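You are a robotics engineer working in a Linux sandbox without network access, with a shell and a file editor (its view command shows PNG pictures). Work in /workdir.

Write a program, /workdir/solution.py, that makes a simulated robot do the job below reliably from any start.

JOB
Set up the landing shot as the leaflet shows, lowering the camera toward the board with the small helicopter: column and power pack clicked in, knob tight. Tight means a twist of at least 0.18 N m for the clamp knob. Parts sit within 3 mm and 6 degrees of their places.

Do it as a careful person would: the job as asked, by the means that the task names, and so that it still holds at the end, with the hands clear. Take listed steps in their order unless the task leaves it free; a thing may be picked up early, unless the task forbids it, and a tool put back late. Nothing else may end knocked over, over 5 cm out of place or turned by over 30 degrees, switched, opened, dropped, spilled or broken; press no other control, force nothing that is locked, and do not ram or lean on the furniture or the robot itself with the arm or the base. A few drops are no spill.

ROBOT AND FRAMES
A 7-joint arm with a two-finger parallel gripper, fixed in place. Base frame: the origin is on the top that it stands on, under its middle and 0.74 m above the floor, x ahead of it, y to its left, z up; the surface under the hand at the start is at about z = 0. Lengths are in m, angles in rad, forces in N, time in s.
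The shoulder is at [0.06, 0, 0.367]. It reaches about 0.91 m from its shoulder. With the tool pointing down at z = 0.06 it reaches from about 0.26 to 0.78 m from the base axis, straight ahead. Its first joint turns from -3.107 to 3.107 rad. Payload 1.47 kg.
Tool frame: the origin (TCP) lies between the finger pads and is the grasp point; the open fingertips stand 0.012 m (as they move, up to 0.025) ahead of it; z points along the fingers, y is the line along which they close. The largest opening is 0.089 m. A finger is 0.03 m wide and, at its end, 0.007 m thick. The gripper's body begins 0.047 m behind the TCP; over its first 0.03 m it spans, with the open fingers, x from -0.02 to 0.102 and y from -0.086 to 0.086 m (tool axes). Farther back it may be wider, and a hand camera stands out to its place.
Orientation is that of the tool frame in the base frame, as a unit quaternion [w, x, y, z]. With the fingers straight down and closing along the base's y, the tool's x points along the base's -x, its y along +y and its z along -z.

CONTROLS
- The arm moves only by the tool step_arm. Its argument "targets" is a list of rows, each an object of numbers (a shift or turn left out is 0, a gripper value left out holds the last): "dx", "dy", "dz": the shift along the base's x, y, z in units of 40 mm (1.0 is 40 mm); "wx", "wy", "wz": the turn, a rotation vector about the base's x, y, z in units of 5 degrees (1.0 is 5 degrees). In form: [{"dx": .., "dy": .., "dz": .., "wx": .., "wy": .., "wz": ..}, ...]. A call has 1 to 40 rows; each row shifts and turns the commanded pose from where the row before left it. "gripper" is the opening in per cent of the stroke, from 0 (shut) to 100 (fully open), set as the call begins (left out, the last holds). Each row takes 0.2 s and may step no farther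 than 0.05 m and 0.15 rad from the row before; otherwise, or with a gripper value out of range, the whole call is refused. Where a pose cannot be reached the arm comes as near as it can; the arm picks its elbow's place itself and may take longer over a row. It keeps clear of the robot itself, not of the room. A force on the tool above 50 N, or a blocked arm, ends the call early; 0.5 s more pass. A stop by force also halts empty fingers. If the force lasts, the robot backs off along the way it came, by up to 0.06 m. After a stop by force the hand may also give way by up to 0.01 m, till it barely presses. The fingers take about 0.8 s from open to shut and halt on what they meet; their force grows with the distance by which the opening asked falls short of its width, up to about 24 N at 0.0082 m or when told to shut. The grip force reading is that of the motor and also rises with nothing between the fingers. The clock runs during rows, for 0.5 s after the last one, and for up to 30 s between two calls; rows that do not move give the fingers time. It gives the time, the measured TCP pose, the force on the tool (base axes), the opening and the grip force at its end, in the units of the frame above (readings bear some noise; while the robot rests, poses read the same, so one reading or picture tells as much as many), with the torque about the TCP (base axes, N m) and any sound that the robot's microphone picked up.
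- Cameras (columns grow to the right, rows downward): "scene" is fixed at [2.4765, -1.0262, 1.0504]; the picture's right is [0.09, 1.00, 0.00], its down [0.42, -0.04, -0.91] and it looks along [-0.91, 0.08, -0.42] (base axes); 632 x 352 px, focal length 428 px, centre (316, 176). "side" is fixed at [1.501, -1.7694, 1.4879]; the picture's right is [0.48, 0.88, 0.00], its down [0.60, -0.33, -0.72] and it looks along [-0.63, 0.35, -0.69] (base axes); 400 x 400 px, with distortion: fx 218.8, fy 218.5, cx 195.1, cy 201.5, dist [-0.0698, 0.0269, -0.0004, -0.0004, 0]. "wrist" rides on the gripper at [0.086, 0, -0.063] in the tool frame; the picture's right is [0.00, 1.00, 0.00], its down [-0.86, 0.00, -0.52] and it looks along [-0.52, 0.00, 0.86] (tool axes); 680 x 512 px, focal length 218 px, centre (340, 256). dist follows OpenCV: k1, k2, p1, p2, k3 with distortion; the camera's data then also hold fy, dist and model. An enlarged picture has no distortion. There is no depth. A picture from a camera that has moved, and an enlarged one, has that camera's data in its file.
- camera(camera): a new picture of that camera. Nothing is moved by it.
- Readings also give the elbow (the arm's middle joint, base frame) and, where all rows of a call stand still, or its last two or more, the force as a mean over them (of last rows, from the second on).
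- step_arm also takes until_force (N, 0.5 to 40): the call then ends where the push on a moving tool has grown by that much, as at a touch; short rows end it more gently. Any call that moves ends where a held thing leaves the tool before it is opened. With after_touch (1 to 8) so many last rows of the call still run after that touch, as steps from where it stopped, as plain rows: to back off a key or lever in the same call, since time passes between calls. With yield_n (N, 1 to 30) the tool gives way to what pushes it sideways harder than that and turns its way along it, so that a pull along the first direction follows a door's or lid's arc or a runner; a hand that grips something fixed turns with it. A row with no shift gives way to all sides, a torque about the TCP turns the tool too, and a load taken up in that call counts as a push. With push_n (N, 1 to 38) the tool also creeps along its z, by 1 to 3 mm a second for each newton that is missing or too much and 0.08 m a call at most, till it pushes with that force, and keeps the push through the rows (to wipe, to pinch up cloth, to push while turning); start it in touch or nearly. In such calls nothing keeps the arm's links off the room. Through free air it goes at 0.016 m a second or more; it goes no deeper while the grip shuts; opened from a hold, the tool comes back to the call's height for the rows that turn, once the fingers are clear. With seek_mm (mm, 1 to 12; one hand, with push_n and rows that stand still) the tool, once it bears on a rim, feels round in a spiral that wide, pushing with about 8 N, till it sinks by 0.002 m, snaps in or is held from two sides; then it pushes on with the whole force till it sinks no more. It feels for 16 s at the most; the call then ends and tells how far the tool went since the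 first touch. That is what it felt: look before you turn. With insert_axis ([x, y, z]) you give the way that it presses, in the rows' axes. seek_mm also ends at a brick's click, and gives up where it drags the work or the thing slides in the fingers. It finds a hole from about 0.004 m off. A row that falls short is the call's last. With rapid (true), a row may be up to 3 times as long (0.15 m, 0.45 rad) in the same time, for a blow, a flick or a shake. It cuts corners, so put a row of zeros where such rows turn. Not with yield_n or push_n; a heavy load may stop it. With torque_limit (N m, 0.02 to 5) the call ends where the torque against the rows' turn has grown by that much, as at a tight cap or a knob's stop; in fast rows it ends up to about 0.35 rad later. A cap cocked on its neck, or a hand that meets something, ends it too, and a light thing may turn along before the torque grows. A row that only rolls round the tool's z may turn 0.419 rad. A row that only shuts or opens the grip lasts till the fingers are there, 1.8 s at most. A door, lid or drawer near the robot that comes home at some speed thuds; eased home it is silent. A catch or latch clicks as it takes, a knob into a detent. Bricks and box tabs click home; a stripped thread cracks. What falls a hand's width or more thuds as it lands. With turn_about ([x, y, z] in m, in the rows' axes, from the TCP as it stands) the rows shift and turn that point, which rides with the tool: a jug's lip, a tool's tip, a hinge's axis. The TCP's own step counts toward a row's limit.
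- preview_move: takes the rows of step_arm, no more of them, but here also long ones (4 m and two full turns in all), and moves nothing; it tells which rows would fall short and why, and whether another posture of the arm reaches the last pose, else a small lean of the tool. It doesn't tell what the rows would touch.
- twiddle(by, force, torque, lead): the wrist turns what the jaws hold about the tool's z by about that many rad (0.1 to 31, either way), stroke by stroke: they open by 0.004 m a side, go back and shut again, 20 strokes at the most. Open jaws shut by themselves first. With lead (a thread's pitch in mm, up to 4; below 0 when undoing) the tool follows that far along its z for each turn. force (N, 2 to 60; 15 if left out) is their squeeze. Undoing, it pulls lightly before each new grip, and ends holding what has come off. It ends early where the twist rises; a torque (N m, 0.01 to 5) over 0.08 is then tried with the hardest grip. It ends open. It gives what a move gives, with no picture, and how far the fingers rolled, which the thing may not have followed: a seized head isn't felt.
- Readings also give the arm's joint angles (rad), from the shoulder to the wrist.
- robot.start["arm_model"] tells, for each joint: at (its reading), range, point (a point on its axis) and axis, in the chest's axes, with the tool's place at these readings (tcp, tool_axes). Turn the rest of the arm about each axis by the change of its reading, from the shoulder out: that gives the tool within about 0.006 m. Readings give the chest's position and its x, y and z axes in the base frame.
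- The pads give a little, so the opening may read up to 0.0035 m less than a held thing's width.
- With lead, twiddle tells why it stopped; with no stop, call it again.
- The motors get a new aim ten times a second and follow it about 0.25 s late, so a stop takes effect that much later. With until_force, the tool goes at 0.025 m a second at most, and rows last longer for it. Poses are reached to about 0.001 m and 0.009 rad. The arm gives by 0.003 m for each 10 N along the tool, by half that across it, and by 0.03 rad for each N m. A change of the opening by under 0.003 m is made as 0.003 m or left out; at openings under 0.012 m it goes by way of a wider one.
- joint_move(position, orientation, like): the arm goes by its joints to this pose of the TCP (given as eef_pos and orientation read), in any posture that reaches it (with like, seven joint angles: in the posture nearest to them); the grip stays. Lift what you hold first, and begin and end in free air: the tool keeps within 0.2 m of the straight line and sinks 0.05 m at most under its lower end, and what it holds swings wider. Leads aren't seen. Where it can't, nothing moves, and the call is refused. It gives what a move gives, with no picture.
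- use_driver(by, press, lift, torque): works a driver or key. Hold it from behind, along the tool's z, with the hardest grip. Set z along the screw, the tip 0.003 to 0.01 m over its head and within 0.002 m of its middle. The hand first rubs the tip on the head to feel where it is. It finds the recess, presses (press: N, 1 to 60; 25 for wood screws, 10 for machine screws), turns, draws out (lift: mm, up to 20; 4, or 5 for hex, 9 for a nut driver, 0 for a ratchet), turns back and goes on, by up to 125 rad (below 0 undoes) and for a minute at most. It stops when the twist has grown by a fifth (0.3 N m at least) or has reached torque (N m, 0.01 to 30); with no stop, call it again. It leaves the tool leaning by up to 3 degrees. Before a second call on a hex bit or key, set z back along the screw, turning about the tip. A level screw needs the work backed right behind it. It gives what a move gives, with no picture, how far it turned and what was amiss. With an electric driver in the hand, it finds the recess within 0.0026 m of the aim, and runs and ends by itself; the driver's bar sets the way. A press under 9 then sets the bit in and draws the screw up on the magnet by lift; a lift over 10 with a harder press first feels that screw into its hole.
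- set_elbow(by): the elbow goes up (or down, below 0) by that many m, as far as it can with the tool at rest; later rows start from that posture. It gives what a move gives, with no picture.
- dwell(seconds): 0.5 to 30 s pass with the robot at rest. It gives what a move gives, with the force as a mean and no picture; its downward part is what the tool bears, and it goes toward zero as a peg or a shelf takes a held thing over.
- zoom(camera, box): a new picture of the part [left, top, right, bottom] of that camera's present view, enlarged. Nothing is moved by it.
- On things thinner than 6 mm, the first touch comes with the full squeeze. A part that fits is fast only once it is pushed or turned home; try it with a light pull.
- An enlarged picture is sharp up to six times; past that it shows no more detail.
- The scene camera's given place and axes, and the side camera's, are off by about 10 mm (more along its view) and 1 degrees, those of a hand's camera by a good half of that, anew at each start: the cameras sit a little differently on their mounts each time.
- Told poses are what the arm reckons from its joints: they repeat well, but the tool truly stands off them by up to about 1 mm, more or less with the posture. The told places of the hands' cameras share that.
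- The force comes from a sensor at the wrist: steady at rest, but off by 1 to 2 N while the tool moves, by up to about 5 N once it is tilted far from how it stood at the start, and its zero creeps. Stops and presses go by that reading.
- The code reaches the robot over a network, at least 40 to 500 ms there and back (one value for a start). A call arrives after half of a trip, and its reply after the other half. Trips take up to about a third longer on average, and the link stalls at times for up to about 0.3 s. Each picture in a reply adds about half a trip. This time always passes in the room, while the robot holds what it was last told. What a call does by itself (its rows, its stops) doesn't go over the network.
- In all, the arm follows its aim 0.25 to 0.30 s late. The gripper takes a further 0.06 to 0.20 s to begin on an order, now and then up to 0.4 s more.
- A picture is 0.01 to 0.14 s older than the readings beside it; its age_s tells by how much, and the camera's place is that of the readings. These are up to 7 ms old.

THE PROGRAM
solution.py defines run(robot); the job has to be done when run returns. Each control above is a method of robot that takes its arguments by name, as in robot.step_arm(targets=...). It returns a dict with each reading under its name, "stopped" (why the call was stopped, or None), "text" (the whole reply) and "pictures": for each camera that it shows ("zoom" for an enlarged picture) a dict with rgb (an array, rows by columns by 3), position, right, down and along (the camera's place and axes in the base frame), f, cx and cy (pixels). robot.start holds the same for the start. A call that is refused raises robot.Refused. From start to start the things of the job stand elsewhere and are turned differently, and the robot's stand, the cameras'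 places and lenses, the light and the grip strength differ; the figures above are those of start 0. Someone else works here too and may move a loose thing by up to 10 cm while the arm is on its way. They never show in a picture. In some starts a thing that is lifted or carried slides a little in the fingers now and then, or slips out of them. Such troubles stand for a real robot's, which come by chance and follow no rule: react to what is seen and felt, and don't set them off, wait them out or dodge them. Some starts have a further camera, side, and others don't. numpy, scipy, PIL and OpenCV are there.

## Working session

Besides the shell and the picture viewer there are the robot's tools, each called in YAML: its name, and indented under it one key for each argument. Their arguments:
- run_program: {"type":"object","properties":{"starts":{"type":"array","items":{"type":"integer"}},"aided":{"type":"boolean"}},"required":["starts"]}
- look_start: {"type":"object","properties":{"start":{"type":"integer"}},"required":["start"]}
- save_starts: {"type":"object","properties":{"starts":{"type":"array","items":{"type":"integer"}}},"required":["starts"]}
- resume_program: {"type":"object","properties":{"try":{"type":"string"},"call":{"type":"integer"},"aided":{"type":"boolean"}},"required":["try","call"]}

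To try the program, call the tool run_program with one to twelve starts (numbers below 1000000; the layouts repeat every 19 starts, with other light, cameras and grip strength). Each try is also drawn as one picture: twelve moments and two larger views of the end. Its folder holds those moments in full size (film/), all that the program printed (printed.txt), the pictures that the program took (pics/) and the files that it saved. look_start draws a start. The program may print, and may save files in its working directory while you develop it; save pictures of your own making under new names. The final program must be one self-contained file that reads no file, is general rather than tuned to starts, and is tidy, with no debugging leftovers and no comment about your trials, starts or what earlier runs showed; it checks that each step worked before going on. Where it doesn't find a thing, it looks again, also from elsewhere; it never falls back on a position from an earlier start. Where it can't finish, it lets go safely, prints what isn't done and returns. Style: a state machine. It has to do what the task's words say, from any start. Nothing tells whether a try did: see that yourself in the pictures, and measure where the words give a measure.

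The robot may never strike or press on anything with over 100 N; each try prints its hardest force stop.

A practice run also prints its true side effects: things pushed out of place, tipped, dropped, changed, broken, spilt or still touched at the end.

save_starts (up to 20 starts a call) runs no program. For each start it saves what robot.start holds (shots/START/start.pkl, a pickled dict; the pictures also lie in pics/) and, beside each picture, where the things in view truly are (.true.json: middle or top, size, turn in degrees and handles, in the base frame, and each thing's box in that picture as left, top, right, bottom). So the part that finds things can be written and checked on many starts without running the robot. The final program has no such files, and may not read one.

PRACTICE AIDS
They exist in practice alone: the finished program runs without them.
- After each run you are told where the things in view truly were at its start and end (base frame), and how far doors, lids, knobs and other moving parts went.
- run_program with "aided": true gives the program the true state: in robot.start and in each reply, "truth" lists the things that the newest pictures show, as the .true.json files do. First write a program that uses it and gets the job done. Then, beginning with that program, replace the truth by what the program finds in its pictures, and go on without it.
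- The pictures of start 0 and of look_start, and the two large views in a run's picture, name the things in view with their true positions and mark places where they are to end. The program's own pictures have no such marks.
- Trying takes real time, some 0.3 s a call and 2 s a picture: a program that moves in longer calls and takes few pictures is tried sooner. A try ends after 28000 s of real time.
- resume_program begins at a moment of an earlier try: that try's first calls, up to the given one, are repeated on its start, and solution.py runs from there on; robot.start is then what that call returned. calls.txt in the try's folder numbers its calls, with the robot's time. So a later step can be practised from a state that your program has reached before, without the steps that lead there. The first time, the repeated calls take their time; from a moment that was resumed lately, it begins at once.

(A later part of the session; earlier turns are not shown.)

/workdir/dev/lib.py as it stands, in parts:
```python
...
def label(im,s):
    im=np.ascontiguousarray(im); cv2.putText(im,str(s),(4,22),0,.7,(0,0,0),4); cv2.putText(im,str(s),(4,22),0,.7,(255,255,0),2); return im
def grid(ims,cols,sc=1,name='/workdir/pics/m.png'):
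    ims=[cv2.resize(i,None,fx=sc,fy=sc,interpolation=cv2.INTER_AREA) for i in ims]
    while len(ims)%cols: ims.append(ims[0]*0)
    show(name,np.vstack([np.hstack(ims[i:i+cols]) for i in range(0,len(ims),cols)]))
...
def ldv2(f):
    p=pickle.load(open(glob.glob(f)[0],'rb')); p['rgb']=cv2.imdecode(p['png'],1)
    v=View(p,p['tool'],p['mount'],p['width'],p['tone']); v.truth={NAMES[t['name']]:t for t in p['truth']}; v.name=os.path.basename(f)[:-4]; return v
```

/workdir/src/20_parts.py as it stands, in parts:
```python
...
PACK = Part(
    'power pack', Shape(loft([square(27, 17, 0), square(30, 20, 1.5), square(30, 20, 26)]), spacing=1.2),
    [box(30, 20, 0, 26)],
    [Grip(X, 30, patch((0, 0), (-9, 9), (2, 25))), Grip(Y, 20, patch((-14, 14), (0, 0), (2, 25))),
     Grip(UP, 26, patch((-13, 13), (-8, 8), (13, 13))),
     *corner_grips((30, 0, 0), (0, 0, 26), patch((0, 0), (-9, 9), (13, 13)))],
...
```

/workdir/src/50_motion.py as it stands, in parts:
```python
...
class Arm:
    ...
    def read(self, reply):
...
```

run_program:
  starts: [183,184,185,186,187,188,189,190,191,192,193,194]
  aided: true

```text
start 183: the program ran to its end; ended at 945 s after 456 calls; force stops 0; side effects: none; picture: runs/050_start183/film.png
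truly, at the start (base frame, m): black boulder middle [0.659, 0.075, 0.015], turned -167.0 degrees; white boulder middle [0.779, -0.038, 0.015], turned -122.0 degrees; small helicopter middle [0.645, -0.022, 0.035], turned -175.0 degrees; camera bracket middle [0.243, -0.22, 0.009], turned -88.0 degrees; ring lamp middle [0.206, -0.085, 0.017], turned -27.0 degrees; descent camera middle [0.323, -0.114, 0.038], turned -52.0 degrees; column middle [0.754, -0.289, 0.015], turned 103.0 degrees
truly, at the end (base frame, m): white boulder middle [0.393, -0.155, 0.033], turned -179.0 degrees; small helicopter middle [0.48, -0.115, 0.053], turned 180.0 degrees; camera bracket middle [0.481, -0.161, 0.167], turned 179.0 degrees; ring lamp middle [0.482, -0.115, 0.171], turned 110.0 degrees; descent camera middle [0.482, -0.115, 0.194], turned 0.0 degrees; column middle [0.48, -0.22, 0.104], turned 0.0 degrees; clamp knob middle [0.48, -0.22, 0.185], turned -5.0 degrees; power pack middle [0.482, -0.115, 0.235], turned -180.0 degrees; camera rig leaflet middle [0.462, -0.382, 0.133], turned -178.0 degrees
pick: the arm was stopped: stopped in row 6: the held thing left the tool; the commanded pose is now the measured one
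The landing shot is set up.
end t 940.8 calls 454 cpu 119 troubles 1

start 184: the program ran to its end; ended at 805 s after 405 calls; force stops 0; side effects: none; picture: runs/050_start184/film.png
truly, at the start (base frame, m): black boulder middle [0.161, 0.252, 0.015], turned 38.0 degrees; white boulder middle [0.07, 0.237, 0.015], turned 86.0 degrees; small helicopter middle [0.323, 0.1, 0.035], turned -91.0 degrees; camera bracket middle [0.786, 0.172, 0.009], turned 41.0 degrees; ring lamp middle [0.481, 0.07, 0.017], turned 107.0 degrees; descent camera middle [0.6, 0.209, 0.038], turned 49.0 degrees; column middle [0.106, 0.336, 0.015], turned -16.0 degrees; clamp knob middle [0.49, 0.004, 0.009], turned 95.0 degrees; power pack middle [0.621, 0.485, 0.01], turned -113.0 degrees; camera rig leaflet middle [0.289, 0.526, 0.133], turned -3.0 degrees
truly, at the end (base frame, m): black boulder middle [0.283, 0.251, 0.033], turned 0.0 degrees; white boulder middle [0.456, 0.305, 0.033], turned -1.0 degrees; small helicopter middle [0.371, 0.264, 0.053], turned 180.0 degrees; camera bracket middle [0.37, 0.311, 0.167], turned 0.0 degrees; ring lamp middle [0.37, 0.266, 0.171], turned 149.0 degrees; descent camera middle [0.37, 0.266, 0.194], turned 0.0 degrees; column middle [0.37, 0.37, 0.104], turned 0.0 degrees; clamp knob middle [0.37, 0.37, 0.185], turned 139.0 degrees; power pack middle [0.37, 0.266, 0.236], turned 179.0 degrees
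The landing shot is set up.
end t 802.0 calls 404 cpu 131 troubles 0

start 185: the program ran to its end; ended at 890 s after 401 calls; force stops 1, the hardest at 50 N; side effects: none; picture: runs/050_start185/film.png
truly, at the start (base frame, m): black boulder middle [0.241, 0.182, 0.015], turned 38.0 degrees; white boulder middle [0.169, 0.117, 0.015], turned 81.0 degrees; small helicopter middle [0.198, 0.31, 0.035], turned -42.0 degrees; camera bracket middle [0.557, 0.086, 0.009], turned 76.0 degrees; ring lamp middle [0.725, 0.279, 0.017], turned -54.0 degrees; descent camera middle [0.765, 0.071, 0.038], turned -111.0 degrees; column middle [0.302, 0.004, 0.015], turned -100.0 degrees; clamp knob middle [0.652, 0.202, 0.009], turned -153.0 degrees; power pack middle [0.417, 0.072, 0.01], turned 112.0 degrees; camera rig leaflet middle [0.542, 0.46, 0.133], turned 0.0 degrees
truly, at the end (base frame, m): black boulder middle [0.384, 0.2, 0.033], turned -1.0 degrees; white boulder middle [0.558, 0.255, 0.033], turned 2.0 degrees; small helicopter middle [0.47, 0.215, 0.053], turned 0.0 degrees; camera bracket middle [0.47, 0.261, 0.167], turned 0.0 degrees; ring lamp middle [0.47, 0.215, 0.171], turned -44.0 degrees; descent camera middle [0.471, 0.216, 0.194], turned 0.0 degrees; column middle [0.47, 0.32, 0.104], turned 180.0 degrees; clamp knob middle [0.47, 0.32, 0.185], turned -162.0 degrees; power pack middle [0.471, 0.216, 0.235], turned 180.0 degrees; camera rig leaflet middle [0.542, 0.46, 0.133], turned 0.0 degrees
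BUG
carry: list index out of range
seat: the camera does not find its seat
The landing shot is set up.
end t 885.3 calls 397 cpu 110 troubles 2

start 186: the program ran to its end; ended at 747 s after 386 calls; force stops 0; side effects: none; picture: runs/050_start186/film.png
truly, at the start (base frame, m): black boulder middle [0.315, 0.054, 0.015], turned 56.0 degrees; white boulder middle [0.106, 0.259, 0.015], turned 84.0 degrees; small helicopter middle [0.248, 0.178, 0.035], turned 132.0 degrees; camera bracket middle [0.742, 0.355, 0.009], turned 67.0 degrees; ring lamp middle [0.65, 0.074, 0.017], turned 88.0 degrees; descent camera middle [0.616, 0.191, 0.038], turned -113.0 degrees; column middle [0.231, 0.389, 0.015], turned -134.0 degrees; clamp knob middle [0.449, 0.135, 0.009], turned 109.0 degrees; power pack middle [0.778, 0.251, 0.01], turned -119.0 degrees; camera rig leaflet middle [0.407, 0.568, 0.133], turned 0.0 degrees
truly, at the end (base frame, m): black boulder middle [0.333, 0.25, 0.033], turned 0.0 degrees; white boulder middle [0.508, 0.305, 0.033], turned 0.0 degrees; small helicopter middle [0.42, 0.265, 0.053], turned 0.0 degrees; camera bracket middle [0.42, 0.311, 0.167], turned 0.0 degrees; ring lamp middle [0.421, 0.265, 0.171], turned 111.0 degrees; descent camera middle [0.421, 0.265, 0.194], turned -180.0 degrees; column middle [0.42, 0.37, 0.104], turned 180.0 degrees; clamp knob middle [0.42, 0.37, 0.185], turned 141.0 degrees; power pack middle [0.421, 0.265, 0.235], turned -180.0 degrees; camera rig leaflet middle [0.407, 0.568, 0.133], turned 0.0 degrees
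The landing shot is set up.
end t 744.9 calls 382 cpu 102 troubles 0

start 187: the program ran to its end; ended at 1084 s after 483 calls; force stops 0; side effects: none; picture: runs/050_start187/film.png
truly, at the start (base frame, m): black boulder middle [0.602, 0.305, 0.015], turned -141.0 degrees; white boulder middle [0.601, 0.472, 0.015], turned -70.0 degrees; small helicopter middle [0.756, 0.347, 0.035], turned -97.0 degrees; camera bracket middle [0.38, -0.193, 0.009], turned 93.0 degrees; ring lamp middle [0.214, -0.205, 0.017], turned -113.0 degrees; descent camera middle [0.393, 0.38, 0.038], turned -38.0 degrees; column middle [0.656, 0.247, 0.086], turned -151.0 degrees; clamp knob middle [0.247, 0.199, 0.009], turned 49.0 degrees; camera rig leaflet middle [0.639, -0.014, 0.133], turned -137.0 degrees
truly, at the end (base frame, m): black boulder middle [0.473, 0.26, 0.033], turned -135.0 degrees; white boulder middle [0.387, 0.098, 0.033], turned -134.0 degrees; small helicopter middle [0.422, 0.188, 0.053], turned 45.0 degrees; camera bracket middle [0.454, 0.155, 0.167], turned -135.0 degrees; ring lamp middle [0.422, 0.188, 0.171], turned -28.0 degrees; descent camera middle [0.422, 0.188, 0.194], turned -135.0 degrees; column middle [0.495, 0.113, 0.104], turned 135.0 degrees; clamp knob middle [0.495, 0.113, 0.185], turned 152.0 degrees; power pack middle [0.422, 0.188, 0.236], turned 44.0 degrees; camera rig leaflet middle [0.639, -0.014, 0.133], turned -137.0 degrees
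pick: the arm was stopped: stopped in row 4: the held thing left the tool; the commanded pose is now the measured one
pick: the arm was stopped: stopped in row 4: the held thing left the tool; the commanded pose is now the measured one
align: the camera does not hold still
align: the camera does not hold still
align: the camera does not hold still
The landing shot is set up.
end t 1078.8 calls 482 cpu 206 troubles 5

start 188: the program ran to its end; ended at 715 s after 347 calls; force stops 0; side effects: none; picture: runs/050_start188/film.png
truly, at the start (base frame, m): black boulder middle [0.313, 0.035, 0.015], turned 18.0 degrees; white boulder middle [0.179, 0.098, 0.015], turned 96.0 degrees; small helicopter middle [0.227, 0.214, 0.035], turned 9.0 degrees; camera bracket middle [0.777, 0.224, 0.009], turned -83.0 degrees; ring lamp middle [0.608, -0.018, 0.017], turned 24.0 degrees; descent camera middle [0.802, -0.028, 0.038], turned 21.0 degrees; column middle [0.291, 0.312, 0.015], turned 16.0 degrees; clamp knob middle [0.638, 0.065, 0.009], turned 179.0 degrees; power pack middle [0.691, 0.144, 0.01], turned 106.0 degrees; camera rig leaflet middle [0.48, 0.471, 0.133], turned 0.0 degrees
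truly, at the end (base frame, m): black boulder middle [0.384, 0.149, 0.033], turned 0.0 degrees; white boulder middle [0.558, 0.204, 0.033], turned 1.0 degrees; small helicopter middle [0.47, 0.165, 0.053], turned 0.0 degrees; camera bracket middle [0.47, 0.211, 0.167], turned 0.0 degrees; ring lamp middle [0.471, 0.164, 0.171], turned 59.0 degrees; descent camera middle [0.471, 0.164, 0.194], turned 3.0 degrees; column middle [0.47, 0.27, 0.104], turned 180.0 degrees; clamp knob middle [0.47, 0.27, 0.185], turned -161.0 degrees; power pack middle [0.471, 0.164, 0.235], turned -177.0 degrees; camera rig leaflet middle [0.48, 0.471, 0.133], turned 0.0 degrees
The landing shot is set up.
end t 713.2 calls 346 cpu 101 troubles 0

start 189: the program ran to its end; ended at 841 s after 428 calls; force stops 0; side effects: none; picture: runs/050_start189/film.png
truly, at the start (base frame, m): black boulder middle [0.275, -0.013, 0.015], turned 52.0 degrees; white boulder middle [0.154, 0.009, 0.015], turned 74.0 degrees; small helicopter middle [0.199, 0.198, 0.035], turned -166.0 degrees; camera bracket middle [0.723, 0.305, 0.009], turned 94.0 degrees; ring lamp middle [0.483, -0.043, 0.017], turned -15.0 degrees; descent camera middle [0.817, 0.052, 0.038], turned 170.0 degrees; column middle [0.147, 0.343, 0.015], turned -88.0 degrees; clamp knob middle [0.438, 0.059, 0.009], turned -94.0 degrees; power pack middle [0.361, 0.331, 0.01], turned 169.0 degrees; camera rig leaflet middle [0.432, 0.47, 0.133], turned 0.0 degrees
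truly, at the end (base frame, m): black boulder middle [0.333, 0.15, 0.033], turned 1.0 degrees; white boulder middle [0.508, 0.205, 0.033], turned -1.0 degrees; small helicopter middle [0.421, 0.165, 0.053], turned -180.0 degrees; camera bracket middle [0.42, 0.211, 0.167], turned 0.0 degrees; ring lamp middle [0.42, 0.165, 0.171], turned 15.0 degrees; descent camera middle [0.421, 0.166, 0.194], turned -180.0 degrees; column middle [0.42, 0.27, 0.104], turned 0.0 degrees; clamp knob middle [0.42, 0.27, 0.185], turned -135.0 degrees; power pack middle [0.421, 0.165, 0.236], turned 180.0 degrees; camera rig leaflet middle [0.432, 0.47, 0.133], turned 0.0 degrees
The landing shot is set up.
end t 839.6 calls 424 cpu 142 troubles 0

start 190: the program ran to its end; ended at 690 s after 344 calls; force stops 0; side effects: none; picture: runs/050_start190/film.png
truly, at the start (base frame, m): black boulder middle [0.264, 0.121, 0.015], turned 32.0 degrees; white boulder middle [0.185, 0.054, 0.015], turned 82.0 degrees; small helicopter middle [0.52, 0.024, 0.035], turned 128.0 degrees; camera bracket middle [0.811, 0.166, 0.009], turned 110.0 degrees; ring lamp middle [0.717, -0.036, 0.017], turned -70.0 degrees; descent camera middle [0.818, -0.063, 0.038], turned 114.0 degrees; column middle [0.238, 0.257, 0.015], turned -33.0 degrees; clamp knob middle [0.628, 0.052, 0.009], turned -167.0 degrees; power pack middle [0.698, 0.245, 0.01], turned -92.0 degrees; camera rig leaflet middle [0.572, 0.437, 0.133], turned -1.0 degrees
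truly, at the end (base frame, m): black boulder middle [0.432, 0.148, 0.033], turned 0.0 degrees; white boulder middle [0.608, 0.205, 0.033], turned 0.0 degrees; small helicopter middle [0.521, 0.165, 0.053], turned 0.0 degrees; camera bracket middle [0.52, 0.211, 0.167], turned 0.0 degrees; ring lamp middle [0.52, 0.165, 0.171], turned -53.0 degrees; descent camera middle [0.521, 0.165, 0.194], turned 180.0 degrees; column middle [0.52, 0.27, 0.104], turned 180.0 degrees; clamp knob middle [0.52, 0.27, 0.185], turned -149.0 degrees; power pack middle [0.521, 0.165, 0.236], turned 179.0 degrees; camera rig leaflet middle [0.572, 0.437, 0.133], turned -1.0 degrees
The landing shot is set up.
end t 687.3 calls 341 cpu 93 troubles 0

start 191: the program ran to its end; ended at 661 s after 332 calls; force stops 0; side effects: none; picture: runs/050_start191/film.png
truly, at the start (base frame, m): black boulder middle [0.238, 0.651, 0.015], turned -82.0 degrees; white boulder middle [0.068, 0.678, 0.015], turned -50.0 degrees; small helicopter middle [0.314, 0.625, 0.035], turned 100.0 degrees; camera bracket middle [0.365, 0.145, 0.009], turned -6.0 degrees; ring lamp middle [0.271, 0.205, 0.017], turned -102.0 degrees; descent camera middle [0.089, 0.302, 0.038], turned -51.0 degrees; column middle [0.098, 0.536, 0.015], turned 54.0 degrees; clamp knob middle [0.235, 0.031, 0.009], turned -118.0 degrees; power pack middle [0.477, 0.21, 0.01], turned -63.0 degrees; camera rig leaflet middle [0.542, 0.511, 0.133], turned -97.0 degrees
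truly, at the end (base frame, m): black boulder middle [0.25, 0.517, 0.033], turned -91.0 degrees; white boulder middle [0.304, 0.343, 0.033], turned -89.0 degrees; small helicopter middle [0.265, 0.431, 0.053], turned 90.0 degrees; camera bracket middle [0.311, 0.43, 0.167], turned -90.0 degrees; ring lamp middle [0.265, 0.431, 0.171], turned -78.0 degrees; descent camera middle [0.266, 0.431, 0.194], turned -89.0 degrees; column middle [0.37, 0.43, 0.104], turned -90.0 degrees; clamp knob middle [0.37, 0.43, 0.185], turned 71.0 degrees; power pack middle [0.265, 0.431, 0.236], turned 90.0 degrees; camera rig leaflet middle [0.542, 0.511, 0.133], turned -97.0 degrees
The landing shot is set up.
end t 658.8 calls 331 cpu 94 troubles 0

start 192: the program ran to its end; ended at 2175 s after 878 calls; force stops 0; side effects: none; picture: runs/050_start192/film.png
truly, at the start (base frame, m): black boulder middle [0.321, -0.074, 0.015], turned -19.0 degrees; white boulder middle [0.195, -0.058, 0.015], turned 33.0 degrees; small helicopter middle [0.398, -0.023, 0.035], turned 130.0 degrees; camera bracket middle [0.822, -0.262, 0.009], turned -43.0 degrees; ring lamp middle [0.536, -0.452, 0.017], turned 4.0 degrees; descent camera middle [0.365, -0.284, 0.038], turned -63.0 degrees; column middle [0.264, -0.235, 0.015], turned 73.0 degrees; clamp knob middle [0.665, -0.303, 0.009], turned -109.0 degrees; power pack middle [0.617, -0.156, 0.01], turned -45.0 degrees; camera rig leaflet middle [0.665, -0.012, 0.133], turned -46.0 degrees
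truly, at the end (base frame, m): black boulder middle [0.376, -0.166, 0.033], turned -45.0 degrees; white boulder middle [0.539, -0.249, 0.033], turned -43.0 degrees; small helicopter middle [0.449, -0.216, 0.053], turned 135.0 degrees; camera bracket middle [0.483, -0.185, 0.167], turned -43.0 degrees; ring lamp middle [0.452, -0.219, 0.171], turned 47.0 degrees; descent camera middle [0.452, -0.219, 0.194], turned -44.0 degrees; column middle [0.523, -0.141, 0.104], turned 135.0 degrees; clamp knob middle [0.523, -0.141, 0.185], turned -108.0 degrees; power pack middle [0.451, -0.219, 0.235], turned 136.0 degrees; camera rig leaflet middle [0.665, -0.012, 0.133], turned -46.0 degrees
set_down: the arm was stopped: stopped in row 6: the held thing left the tool; the commanded pose is now the measured one
carry: the arm was stopped: the held thing left the tool; the commanded pose is now the measured one
press: the power pack did not snap in
press: the power pack did not snap in
press: the power pack did not snap in
press: the power pack did not snap in
press: the power pack did not snap in
press: the power pack did not snap in
seat: the power pack does not find its seat
press: the power pack did not snap in
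seat: the power pack does not find its seat
press: the power pack did not snap in
seat: the power pack does not find its seat
press: the power pack did not snap in
seat: the power pack does not find its seat
seat: the power pack does not find its seat
press: the power pack did not snap in
Not done: power pack
end t 2174.0 calls 874 cpu 237 troubles 17

start 193: the program ran to its end; ended at 881 s after 413 calls; force stops 0; side effects: none; picture: runs/050_start193/film.png
truly, at the start (base frame, m): black boulder middle [0.26, 0.067, 0.015], turned -11.0 degrees; white boulder middle [0.226, -0.011, 0.015], turned 47.0 degrees; small helicopter middle [0.249, 0.185, 0.035], turned 97.0 degrees; camera bracket middle [0.676, -0.005, 0.009], turned -169.0 degrees; ring lamp middle [0.696, 0.159, 0.017], turned 142.0 degrees; descent camera middle [0.595, 0.036, 0.038], turned 84.0 degrees; column middle [0.111, 0.277, 0.015], turned -157.0 degrees; clamp knob middle [0.374, -0.013, 0.009], turned -158.0 degrees; power pack middle [0.341, 0.048, 0.01], turned 12.0 degrees; camera rig leaflet middle [0.507, 0.443, 0.133], turned 1.0 degrees
truly, at the end (base frame, m): black boulder middle [0.333, 0.149, 0.033], turned -1.0 degrees; white boulder middle [0.508, 0.205, 0.033], turned -1.0 degrees; small helicopter middle [0.42, 0.165, 0.053], turned 0.0 degrees; camera bracket middle [0.42, 0.211, 0.167], turned 0.0 degrees; ring lamp middle [0.42, 0.165, 0.171], turned 162.0 degrees; descent camera middle [0.42, 0.164, 0.194], turned -179.0 degrees; column middle [0.42, 0.27, 0.104], turned 0.0 degrees; clamp knob middle [0.42, 0.27, 0.185], turned -125.0 degrees; power pack middle [0.42, 0.164, 0.235], turned -179.0 degrees; camera rig leaflet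 middle [0.507, 0.443, 0.133], turned 1.0 degrees
pick: the fingers missed the lamp
The landing shot is set up.
end t 876.8 calls 407 cpu 117 troubles 1

start 194: the program ran to its end; ended at 801 s after 384 calls; force stops 0; side effects: none; picture: runs/050_start194/film.png
truly, at the start (base frame, m): black boulder middle [0.25, 0.105, 0.015], turned 46.0 degrees; white boulder middle [0.171, 0.1, 0.015], turned 83.0 degrees; small helicopter middle [0.287, 0.378, 0.035], turned -77.0 degrees; camera bracket middle [0.723, 0.335, 0.009], turned 92.0 degrees; ring lamp middle [0.722, 0.232, 0.017], turned 58.0 degrees; descent camera middle [0.659, 0.07, 0.038], turned -177.0 degrees; column middle [0.198, 0.28, 0.015], turned 10.0 degrees; clamp knob middle [0.65, 0.138, 0.009], turned -96.0 degrees; power pack middle [0.731, 0.412, 0.01], turned -174.0 degrees; camera rig leaflet middle [0.47, 0.564, 0.133], turned 0.0 degrees
truly, at the end (base frame, m): black boulder middle [0.383, 0.25, 0.033], turned 1.0 degrees; white boulder middle [0.558, 0.304, 0.033], turned 2.0 degrees; small helicopter middle [0.47, 0.265, 0.053], turned 0.0 degrees; camera bracket middle [0.47, 0.311, 0.167], turned 0.0 degrees; ring lamp middle [0.47, 0.265, 0.171], turned 82.0 degrees; descent camera middle [0.471, 0.265, 0.194], turned 180.0 degrees; column middle [0.47, 0.37, 0.104], turned 180.0 degrees; clamp knob middle [0.47, 0.37, 0.185], turned -81.0 degrees; power pack middle [0.471, 0.265, 0.236], turned 179.0 degrees
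The landing shot is set up.
end t 797.7 calls 375 cpu 110 troubles 0
```

```bash
cd /workdir; grep -n -A14 "Traceback" runs/050_start185/trace.txt runs/050_start185/printed.txt | cut -c1-220 | head -40; sed -n '/^== check_camera/,$p' runs/050_start192/trace.txt | cut -c1-280 | grep -v swing | head -90
```

```text
runs/050_start185/trace.txt:346:  TROUBLE BUG Traceback (most recent call last):
runs/050_start185/trace.txt-347-  File "solution.py", line 2112, in _m
runs/050_start185/trace.txt-348-    try: r=_mh(self,view,*a,**k)
runs/050_start185/trace.txt-349-           ~~~^^^^^^^^^^^^^^^^^^
runs/050_start185/trace.txt-350-  File "solution.py", line 1600, in measure_held
runs/050_start185/trace.txt-351-    raise Trouble(f'the {pilot.held.name} has slipped')
runs/050_start185/trace.txt-352-<run_path>.Trouble: the camera has slipped
runs/050_start185/trace.txt-353-
runs/050_start185/trace.txt-354-During handling of the above exception, another exception occurred:
runs/050_start185/trace.txt-355-
runs/050_start185/trace.txt:356:Traceback (most recent call last):
runs/050_start185/trace.txt-357-  File "solution.py", line 2158, in g
runs/050_start185/trace.txt-358-    try: return f(job)
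runs/050_start185/trace.txt-359-                ~^^^^^
runs/050_start185/trace.txt-360-  File "solution.py", line 1848, in carry
runs/050_start185/trace.txt-361-    self.spotter.measure_held(self.look_at_held())
runs/050_start185/trace.txt-362-    ~~~~~~~~~~~~~~~~~~~~~~~~~^^^^^^^^^^^^^^^^^^^^^
runs/050_start185/trace.txt-363-  File "solution.py", line 2115, in _m
runs/050_start185/trace.txt-364-    log('  held',view.name,'sup',DEV['sup'][0],max(DEV['sup']),len(DEV['sup']),'change',mm(new[:3,3]-old[:3,3]),dg(rotation_between(old,new)),'' if not t else 'err %s %s'%(mm(apply(new,p.h
runs/050_start185/trace.txt-365-                                 ~~~~~~~~~~^^^
runs/050_start185/trace.txt-366-IndexError: list index out of range
runs/050_start185/trace.txt-367-
runs/050_start185/trace.txt-368-== recover_camera t 655.0 call 266 cpu 81
runs/050_start185/trace.txt-369-   #267 step_arm 3 [0 0 0]  -> [764.5  70.9 150.9] F [-0.3  0.  -2.3] T [-10. -40.   0.] w 38.4 
runs/050_start185/trace.txt-370-   #268 step_arm 4 [ 0.   0.  44.1]  -> [764.5  71.  194.2] F [-0.2 -0.3 -2.5] T [ 40. -30.  10.] w 38.4 
== check_camera t 811.1 call 296 cpu 130
  seat v094_check_camera sup 0.75 change [-0.3  0.8  0.1] 0.0
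  seat v095_check_camera sup 0.77 change [-0.  -0.6  0.2] 0.0
  placed camera 0.62 off [-0.6 -0.6  0.1] [-0.4  0.5  0.7] err [-0.   0.9  0.4] 0.9 tilt 0
== choose_camera t 819.3 call 302 cpu 131
== approach_power-pack t 819.3 call 302 cpu 132
   #303 step_arm 1 [0 0 0] {'gripper': 58.559} -> [ 379.2 -246.5  310.2] F [ 1.3 -0.3 -0.3] T [ 60. 160. 100.] w 52.4 
  locate v097_approach_power-pack power pack 1.51 err [0.  2.  1.1] tilt 90/90
== pick_power-pack t 830.7 call 308 cpu 133
   #309 step_arm 2 [  2.2   0.2 -22.8]  -> [ 624.8 -147.6   85.4] F [ 1.8 -0.1 -0.2] T [ 20. 260.  10.] w 52.4 
  locate v098_pick_power-pack power pack 1.63 err [0.2 1.9 1.4] tilt 90/90
   #312 step_arm 1 [0.2 0.3 0.2]  -> [ 625.6 -146.8   85.2] F [ 1.4 -0.4 -0.4] T [ 50. 220.   0.] w 52.4 
   #313 step_arm 11 [ -0.2   0.3 -54.9] {'until_force': 5} -> [ 625.  -147.2   30.2] F [ 1.5 -0.4 -0.3] T [ 60. 220.   0.] w 52.4 
   #314 step_arm 1 [0 0 0] {'gripper': 0.0} -> [ 625.2 -147.1   30.5] F [ 1.6 -0.3 -0.2] T [ 60. 230.   0.] w 29.9 
   #315 step_arm 8 [ 0.   0.  85.8]  -> [ 624.9 -146.9  115.8] F [ 1.6 -0.6 -0.9] T [ 80. 240.   0.] w 29.9 
== carry_power-pack t 844.4 call 315 cpu 133
  held v099_carry_power-pack sup 0.94 0.94 2 change [ 0.3 -0.7 -0.3] [-0.3  0.3  0.2] err [0.2 1.4 0.5] 
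== set_down_power-pack t 852.6 call 319 cpu 134
  held v100_set_down_power-pack sup 0.95 0.95 2 change [ 0.  -0.   0.1] [ 0. -0. -0.] err [1.1 1.  1.1] 
   #321 step_arm 3 [ -0.    0.  -57.1] {'until_force': 10} -> [ 308.9 -369.3   59.4] F [ 1.5 -0.3 -0.6] T [ 50. 230.   0.] w 29.9 
   #322 step_arm 18 [  0.   0. -35.] {'until_force': 3} -> [ 309.3 -369.8   30.5] F [ 2.  -0.3 -0.3] T [ 40. 300.   0.] w 29.9 stopped in row 17: touch
  left 1.3
   #323 step_arm 1 [0 0 0] {'gripper': 60.135} -> [ 309.3 -369.8   30.4] F [ 1.7 -0.2 -0.6] T [ 20. 230.   0.] w 52.9 
   #324 step_arm 7 [-0.2 -0.4 55. ]  -> [ 309.2 -370.3   85.9] F [ 1.9 -0.2 -0.5] T [ 30. 270. -10.] w 52.9 
   #325 step_arm 2 [ 0.   0.  22.1]  -> [ 308.6 -369.7  108.1] F [ 1.5 -0.2 -0.8] T [ 40. 230.   0.] w 52.9 
== choose_power-pack t 866.1 call 325 cpu 134
  locate v103_choose_power-pack power pack 1.08 err [0.3 1.  0.9] tilt 90/90
== approach_power-pack t 876.7 call 331 cpu 141
  locate v105_approach_power-pack power pack 1.67 err [-0.   0.8  1.4] tilt 91/90
== pick_power-pack t 886.4 call 334 cpu 142
   #335 step_arm 2 [ -0.8  -0.6 -24.6]  -> [ 286.6 -384.    83.1] F [ 1.7 -0.1 -0.7] T [ 20. 260.  10.] w 52.9 
  locate v106_pick_power-pack power pack 1.82 err [0.7 0.  1.4] tilt 91/90
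   #338 step_arm 1 [ 0.5 -0.8 -0.1]  -> [ 286.7 -383.9   83. ] F [ 1.8 -0.3 -1. ] T [ 40. 260.   0.] w 52.9 
   #339 step_arm 11 [  1.2   0.8 -55. ] {'until_force': 5} -> [ 288.1 -383.4   27.7] F [ 1.7 -0.1 -0.7] T [ 10. 260.   0.] w 52.9 
   #340 step_arm 1 [0 0 0] {'gripper': 0.0} -> [ 287.5 -383.1   27.8] F [ 1.9 -0.1 -0.3] T [ 10. 270.  10.] w 29.9 
   #341 step_arm 8 [ 0.   0.  85.8]  -> [ 287.7 -382.6  113.5] F [ 1.9  0.  -1.1] T [-10. 290.   0.] w 29.9 
== carry_power-pack t 899.5 call 341 cpu 142
  held v107_carry_power-pack sup 0.88 0.89 2 change [-0.6 -0.2 -0.8] [ 0.2 -0.3  0. ] err [1.3 2.4 0.3] 
   REFUSED it found no way there; nothing moved {'position': [0.27109430498121867, -0.46747706584672577, 0.1755238742165784], 'orientation': [-0.3438495295222561, 0.7883507939663482, -0.35944364294554926, 0.36203700673547756], 'like': [-1.597737484141426, 0.6220152418536447, 0.08
   #345 joint_move 0 [0 0 0]  -> [ 396.4 -317.5  265.7] F [ 2.7  0.8 -1.1] T [  80. -100.  110.] w 0.0 heard: thud | stopped: the held thing left the tool; the commanded pose is now the measured one
  TROUBLE the arm was stopped: the held thing left the tool; the commanded pose is now the measured one
== recover_power-pack t 908.7 call 345 cpu 142
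   #346 step_arm 3 [0 0 0]  -> [ 395.6 -319.3  264.6] F [ 0.7  0.1 -0.8] T [ 60. -90.  40.] w 0.0 
== survey_power-pack t 910.3 call 346 cpu 142
  locate v109_survey_power-pack power pack 0.87 err [-0.6  0.6 -0.9] tilt 0/180
  locate v112_survey_power-pack power pack 0.89 err [-0.5  1.  -0.2] tilt 0/180
== choose_power-pack t 936.1 call 358 cpu 150
== approach_power-pack t 936.1 call 358 cpu 152
   #359 step_arm 1 [0 0 0] {'gripper': 47.297} -> [ 358.4 -214.9  209.9] F [ 1.7 -0.6 -0.6] T [ 90. 250.  30.] w 42.3 
  locate v114_approach_power-pack power pack 1.49 err [-0.6  0.6 -0. ] tilt 0/180
== pick_power-pack t 949.2 call 363 cpu 152
   #364 step_arm 1 [ 0.1 -0.2  0.1]  -> [ 308.6 -184.   116.9] F [ 1.8 -0.7 -0.8] T [ 90. 270.  10.] w 42.3 
  locate v115_pick_power-pack power pack 1.49 err [-0.4  0.8  0.2] tilt 0/180
   #367 step_arm 1 [ 0.1 -0.1  0.3]  -> [ 309.2 -185.1  117.8] F [ 1.7 -0.7 -1. ] T [ 90. 260.  10.] w 42.3 
   #368 step_arm 12 [  0.1   0.3 -55. ] {'until_force': 5} -> [ 309.3 -184.6   62.4] F [ 1.4 -0.5 -0.9] T [ 60. 220.  20.] w 42.3 
   #369 step_arm 1 [0 0 0] {'gripper': 0.0} -> [ 309.2 -184.5   62.4] F [ 1.6 -0.5 -0.9] T [ 60. 220.  10.] w 20.1 
   #370 step_arm 6 [ 0.   0.  63.7]  -> [ 308.8 -184.   126.4] F [ 1.6 -0.6 -1.7] T [ 70. 240.   0.] w 20.1 
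== carry_power-pack t 961.8 call 370 cpu 153
  held v116_carry_power-pack sup 0.96 0.97 2 change [-0.  -0.3  0.2] [ 0.2 -0.  -0. ] err [0.1 0.9 0.4] 
== align_power-pack t 967.7 call 374 cpu 153
  held v117_align_power-pack sup 0.82 0.91 21 change [ 1.2 -1.   0.9] [-3.1 -3.3  0. ] err [0.9 0.9 0.5] 
  seat v117_align_power-pack sup 0.62 change [ 0.2 -0.6 -0.6] -0.1
   #376 step_arm 3 [  1.2  -1.7 -23.4] {'until_force': 10} -> [ 449.1 -216.   277.4] F [ 1.7 -0.5 -1.2] T [ 70. 270.  10.] w 20.1 
  held v118_align_power-pack sup 0.94 0.94 2 change [ 0.1 -0.1  0.1] [-0. -0. -0.] err [0.6 0.9 1.4] 
  seat v118_align_power-pack sup 0.62 change [ 0.2 -0.6 -0.5] -0.0
   #378 step_arm 1 [-0.1  0.3 -0.1] {'until_force': 10} -> [ 448.9 -215.9  277.2] F [ 2.  -0.6 -1.1] T [ 70. 310.  20.] w 20.1 
== seat_power-pack t 972.7 call 378 cpu 154
   #379 step_arm 9 [  0.   0. -18.] {'until_force': 5} -> [ 449.7 -216.1  262.1] F [ 2.5 -0.6 -0.3] T [ 70. 270.  10.] w 20.1 stopped in row 9: touch
  left -2.3
   #380 step_arm 3 [0 0 0] {'push_n': 8, 'seek_mm': 3, 'insert_axis': [0, 0, -1]} -> [ 448.3 -216.8  262.2] F [ 3.2 -0.9  6.7] T [ 70. -50.  80.] w 20.1 the tool went since the first touch: [-0.0012, -0.0007, 0.0001]
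== true_up_power-pack t 993.4 call 380 cpu 154
   #381 step_arm 1 [-0. -0. -0.]  -> [ 448.3 -216.7  262.2] F [7.6 0.1 5.6] T [ 40. -40.  40.] w 20.1 
== release_power-pack t 994.5 call 381 cpu 154
   #382 step_arm 1 [0 0 0] {'gripper': 49.099} -> [ 448.4 -216.6  262.3] F [ 2.  -0.3 -0.6] T [ 50. 250.  20.] w 44.0 
   #383 step_arm 7 [ 2.  -2.6 54.9]  -> [ 446.  -218.7  311.8] F [ 1.5 -0.5 -1.2] T [ 70. 240.   0.] w 44.0 
== press_power-pack t 999.0 call 383 cpu 154
   #385 step_arm 1 [0 0 0] {'gripper': 0.0} -> [ 448.1 -214.6  328.3] F [ 1.5 -0.7 -1.3] T [ 60. 240.   0.] w 0.0 
   #386 step_arm 3 [  0.   0. -43.]  -> [ 448.1 -214.8  285.6] F [ 1.6 -0.5 -1.1] T [ 50. 240.  10.] w 0.0 
   #387 step_arm 7 [  0.    0.  -13.5] {'until_force': 4} -> [ 448.1 -214.7  272.2] F [ 1.7 -0.8 -0.9] T [110. 240.  10.] w 0.0 
  left -4.7
   #388 step_arm 8 [0 0 0] {'push_n': 8} -> [ 448.8 -215.4  271.7] F [-0.8  0.3  7.4] T [160. 390.  10.] w 0.0 
   #389 step_arm 8 [0 0 0] {'push_n': 11} -> [ 449.1 -215.6  271.7] F [-1.9  0.8 10.8] T [200. 410.  10.] w 0.0 
   #390 step_arm 8 [0 0 0] {'push_n': 14} -> [ 449.3 -215.7  271.6] F [-2.3  0.7 13.6] T [240. 440.  20.] w 0.0 
   #391 step_arm 8 [0 0 0] {'push_n': 17} -> [ 449.5 -215.9  271.8] F [-3.2  1.  17. ] T [300. 550.  10.] w 0.0 
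   #392 step_arm 8 [0 0 0] {'push_n': 20} -> [ 449.9 -216.1  271.7] F [-4.3  1.7 19.7] T [300. 550.  10.] w 0.0 
   #393 step_arm 8 [0 0 0] {'push_n': 23} -> [ 450.2 -216.1  271.8] F [-5.2  2.2 22.5] T [360. 620.  40.] w 0.0 
   #394 step_arm 8 [0 0 0] {'push_n': 26} -> [ 450.2 -216.2  271.7] F [-4.9  2.8 25.5] T [380. 610.  40.] w 0.0 
   #395 step_arm 8 [0 0 0] {'push_n': 29} -> [ 450.4 -216.3  271.6] F [-6.   3.5 28.9] T [430. 660.  30.] w 0.0 
   #396 step_arm 8 [0 0 0] {'push_n': 32} -> [ 450.6 -216.4  271.6] F [-7.1  4.1 31.5] T [450. 700.  20.] w 0.0 
   #397 step_arm 8 [0 0 0] {'push_n': 36} -> [ 451.1 -216.6  271.4] F [-9.1  5.2 35.7] T [540. 740.  10.] w 0.0 
```

```bash
cd /workdir; python - <<'E'
exec(open('/workdir/dev/lib.py').read())
ims=[]
for n in ('v098','v101','v102','v103','v106','v107','v109','v110','v111','v112','v115','v116'):
    v=ldv2('runs/050_start192/%s*.pkl'%n); h,w=v.rgb.shape[:2]; ims.append(label(cv2.resize(v.rgb[h//6:-h//6,w//6:-w//6],(453,341)),v.name))
grid(ims,4,1)
for T in PACK.stances: print('stance',T[2,:3])
for T in PACK.rests: print('rest',T[2,:3])
E
cat src/40_detect.py
```

```text
stance [0. 0. 1.]
stance [0. 1. 0.]
stance [-0.  0. -1.]
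stance [1. 0. 0.]
rest [0. 0. 1.]
rest [0. 1. 0.]
rest [-0.  0. -1.]
rest [1. 0. 0.]
rest [-0.7071  0.      0.7071]
rest [0.     0.7071 0.7071]


# ---------------------------------------------------------- finding things
def patches(mask):
    """The pixels (column, row) of each connected patch of a mask, the largest first."""
    _, labels, stats, _ = cv2.connectedComponentsWithStats(mask.astype(np.uint8))
    for label in 1 + np.argsort(-stats[1:, cv2.CC_STAT_AREA]):
        if stats[label, cv2.CC_STAT_AREA] >= 16:
            yield np.argwhere(labels == label)[:, ::-1]


def thinned(mask, size):
    return cv2.morphologyEx(mask.astype(np.uint8), cv2.MORPH_OPEN, np.ones((size, size), np.uint8)) > 0


def sweep(shape, stance, arc, view, spot, reach, others=(), colour=None, step=0.003, keep=3):
    """Slide a shape in a stance about a spot and turn it through an arc; gives the distinct poses in
    which its edges best meet those in the view, and among them those next to its colour."""
    scale = min(1., 1.6 * view.pixel_size(spot) / step)
    small = cv2.resize(view.smooth, None, fx=scale, fy=scale, interpolation=cv2.INTER_AREA)
    small = 2 * small - small.mean(2, keepdims=True)
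    across, down = (cv2.Sobel(small, cv2.CV_32F, *order) / 8 for order in ((1, 0), (0, 1)))
    total = (across ** 2 + down ** 2).mean(2) + 0.03 ** 2
    maps = np.array([(((np.cos(a) * across + np.sin(a) * down) ** 2).mean(2) / total) ** 2
                     for a in np.arange(8) * np.pi / 8])
    if colour is not None:
        near = cv2.resize(view.colours[colour].astype(np.float32), small.shape[1::-1], interpolation=cv2.INTER_AREA)
        maps *= 0.35 + 0.65 * cv2.dilate(near, np.ones((3, 3), np.uint8))
    maps = np.pad(maps, ((0, 0), (1, 1), (1, 1)))
    line = np.arange(-round(reach / step), round(reach / step) + 1) * step
    slides, found = np.array(list(itertools.product(line, line))), []
    for yaw in np.linspace(0, arc, max(1, round(arc * shape.radius / (1.5 * step))), endpoint=False):
        T = flat(*spot[:2], yaw, spot[2]) @ stance
        idx = view.visible_edges(shape, T, others)
        idx = idx[::1 + len(idx) // 130]
        if len(idx) > 15:
            points = apply(T, shape.points[idx])
            uv = view.project(points)
            tangent = view.project(points + 1e-4 * shape.along[idx] @ T[:3, :3].T) - uv
            bins = np.round(np.arctan2(-tangent[:, 0], tangent[:, 1]) * 8 / np.pi).astype(int) % 8
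            rates = np.stack([view.project(points + 0.01 * axis) - uv for axis in np.eye(3)[:2]], 1) / 0.01
            cells = np.clip(scale * (uv[:, None] + slides @ rates + 0.5) + 1, 0, np.array(small.shape[1::-1]) + 1)
            score = maps[bins[:, None], cells[..., 1].astype(int), cells[..., 0].astype(int)].mean(0)
            found.append((score.max(), shift(*slides[score.argmax()], 0) @ T))
    best = []
    for _, T in sorted(found, key=lambda entry: -entry[0]):
        if len(best) < keep and all(norm(rotation_between(T, other)) > 0.4 for other in best):
            best.append(T)
    return best


def find_board(view):
    """The middle of the largest sand-coloured patch within reach, and the board's pose if it shows well."""
    for pixels in itertools.islice(patches(thinned(view.colours['sand'], 3)), 4):
        (x, y), (a, b), _ = cv2.minAreaRect(view.on_level(pixels, FLOOR / 1000)[:, :2].astype(np.float32))
        if np.hypot(x, y) < 1 and 0.08 < min(a, b) and max(a, b) < 0.45:
            spot = np.array([x, y, 0.])
            return spot, place_board(view, spot)
    return None, None


def place_board(view, spot):
    """The board's pose as it appears in a view, or None."""
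    pose, support = best_fit(fit(BOARD, T, [view], np.array([0.02] * 3 + [0.03] * 3), 0.015)
                             for T in sweep(BOARD, np.eye(4), 2 * np.pi, view, spot, 0.05, step=0.008))
    return pose if support > 0.62 else None


def fit_leaflet(view, board):
    """Poses that the leaflet may have behind the board, each with the share of its edges found."""
    behind = apply(board, (0, 0.25, 0))
    guesses = sweep(LEAFLET, flat(0, 0, yaw_of(board) - 0.5), 1., view, behind, 0.16, colour='pale', step=0.008)
    return [fit(LEAFLET, T, [view], on_table(0.02, 0.1), 0.02, blur=0.001) for T in guesses]


def label_contrast(view, T):
    """How much darker the place of the power pack's label is than the plain strip under it."""
    if apply(inv(T), view.pose[:3, 3])[1] > -0.04:
        return 0.
    shades = []
    for low in (14, 4):
        uv = view.project(apply(T, np.array(patch((-10, 10), (-10, -10), (low, low + 8))) / 1000))
        shade = cv2.remap(view.smooth[..., 0], uv[None].astype(np.float32), None, cv2.INTER_LINEAR)
        shades.append(np.percentile(shade, 90) - shade.mean())
    return float(np.clip(4 * (shades[0] - shades[1]), -0.3, 0.3))


def markings(part, T, view):
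    """What the power pack's label adds to the rating of a pose, or the knob's countersink, whose edges are faint."""
    if part is PACK:
        return max(label_contrast(view, T @ twin) for twin in part.twins)
    return 0.12 * (part is KNOB and apply(inv(T), view.pose[:3, 3])[2] < 0)


def likeness(part, T, view, others):
    """How well a part is in sight, and the pixels of its colour fill its outline and end at it, from 0 to 1."""
    points = apply(T, part.spheres[:, :3])
    in_sight = view.contains(view.project(points)) & ~view.hidden(points, [view.hand, *others])
    rim = max(2, int(0.004 / view.pixel_size(T[:3, 3])))
    inside, masked = view.outline([(part.shape, T)]), view.outline([view.hand], 2)
    around = view.outline([(part.shape, T)], rim) & ~inside & ~masked & ~view.outline(others, rim // 2)
    inside &= ~masked
    if inside.sum() < 20:
        return 0.
    own = view.colours[part.colour]
    return (min(1., in_sight.mean() / 0.7) * min(1., own[inside].mean() / 0.35)
            * (1 - own[around].sum() / max(around.sum(), 1)))


def rating(part, T, support, views, others):
    """How well a pose of a part with this share of its edges found agrees with the views, from 0 to about 1."""
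    return np.mean([support * likeness(part, T, view, others) + markings(part, T, view) for view in views])


def locate(part, views, scene, spot, reach, stances, may_lean, expected=()):
    """The likeliest pose of a part that rests near a spot in one of these stances, rather in the first, upright
    or in an expected pose, and its rating. It may also lean from them, as when it has fallen on something."""
    best, others, play = (None, 0.), scene.bodies(part), part.shape.radius / 4
    for (k, stance), view in itertools.product(enumerate(stances), views[:2]):
        level = abs(stance[2, 2]) > 0.999
        resting = on_table(0.005, 0.2) + (0 if level else np.array([0, 0, 0.0005, 0.01, 0.01, 0]))
        priors = [(resting, 0.005, 0.04 * (k == 0 or stance[2, 2] > 0.999))]
        priors += [(np.repeat([play, 0.25], 3), play, -0.04)] * may_lean
        arc = 2 * np.pi / (part.folds if level else 1)
        guesses = sweep(part.shape, stance, arc, view, spot, reach, others, part.colour, keep=4 // len(views[:2]))
        for guess, (sigma, slack, bonus) in itertools.product([*guesses, *expected], priors):
            T, support = fit(part.shape, guess, views, sigma, slack, others)
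            bonus += (support - 0.4) * (support > 0.55 and any(part.is_near(T, pose) for pose in expected))
            corners = apply(T, part.hull)
            sunk = max(0, (scene.ground_under(corners) - corners)[:, 2].max() - 0.0015)
            rated = rating(part, T, support, views, others) + bonus - 20 * sunk
            if rated > best[1]:
                best = (T, rated)
    return best


def has_left(part, T, view, others):
    """Whether a view shows mostly bare ground and few of a part's edges where it is thought to be."""
    inside = view.outline([(part.shape, T)])
    shown = inside & ~view.outline([view.hand] + [body for body in others if body[0] is not BOARD], 2)
    if not view.contains(view.project(apply(T, part.shape.v))).all() or shown.sum() < max(40, 0.7 * inside.sum()):
        return False
    return ((view.colours['table'] | view.colours['sand'])[shown].mean() > 0.6
            and fit(part.shape, T, [view], on_table(0.002, 0.03), 0.003, others)[1] < 0.45)


def strangers(view, bodies, colour):
    """Spots where a patch of this colour lies on the table or the board, and none of the bodies accounts for it."""
    bodies = [(BOARD_TRIM if shape is BOARD else shape, T) for shape, T in bodies
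              if shape is not BOARD or colour in ('pale', 'dark')]
    known = view.outline([view.hand], 4) | view.outline(bodies, 2)
    ground = view.colours['table'] | view.colours['sand']
    for pixels in patches(thinned(view.colours[colour] & ~known, 3)):
        spots = view.on_level(pixels, 0.02)
        (left, top), (right, bottom) = np.maximum(pixels.min(0) - 14, 0), pixels.max(0) + 14
        if (0.018 < norm(np.ptp(spots, axis=0)) < 0.3 and norm(spots.mean(0)) < 1.05
                and ground[top:bottom, left:right].mean() > 0.25):
            yield spots.mean(0) * [1, 1, 0]
```

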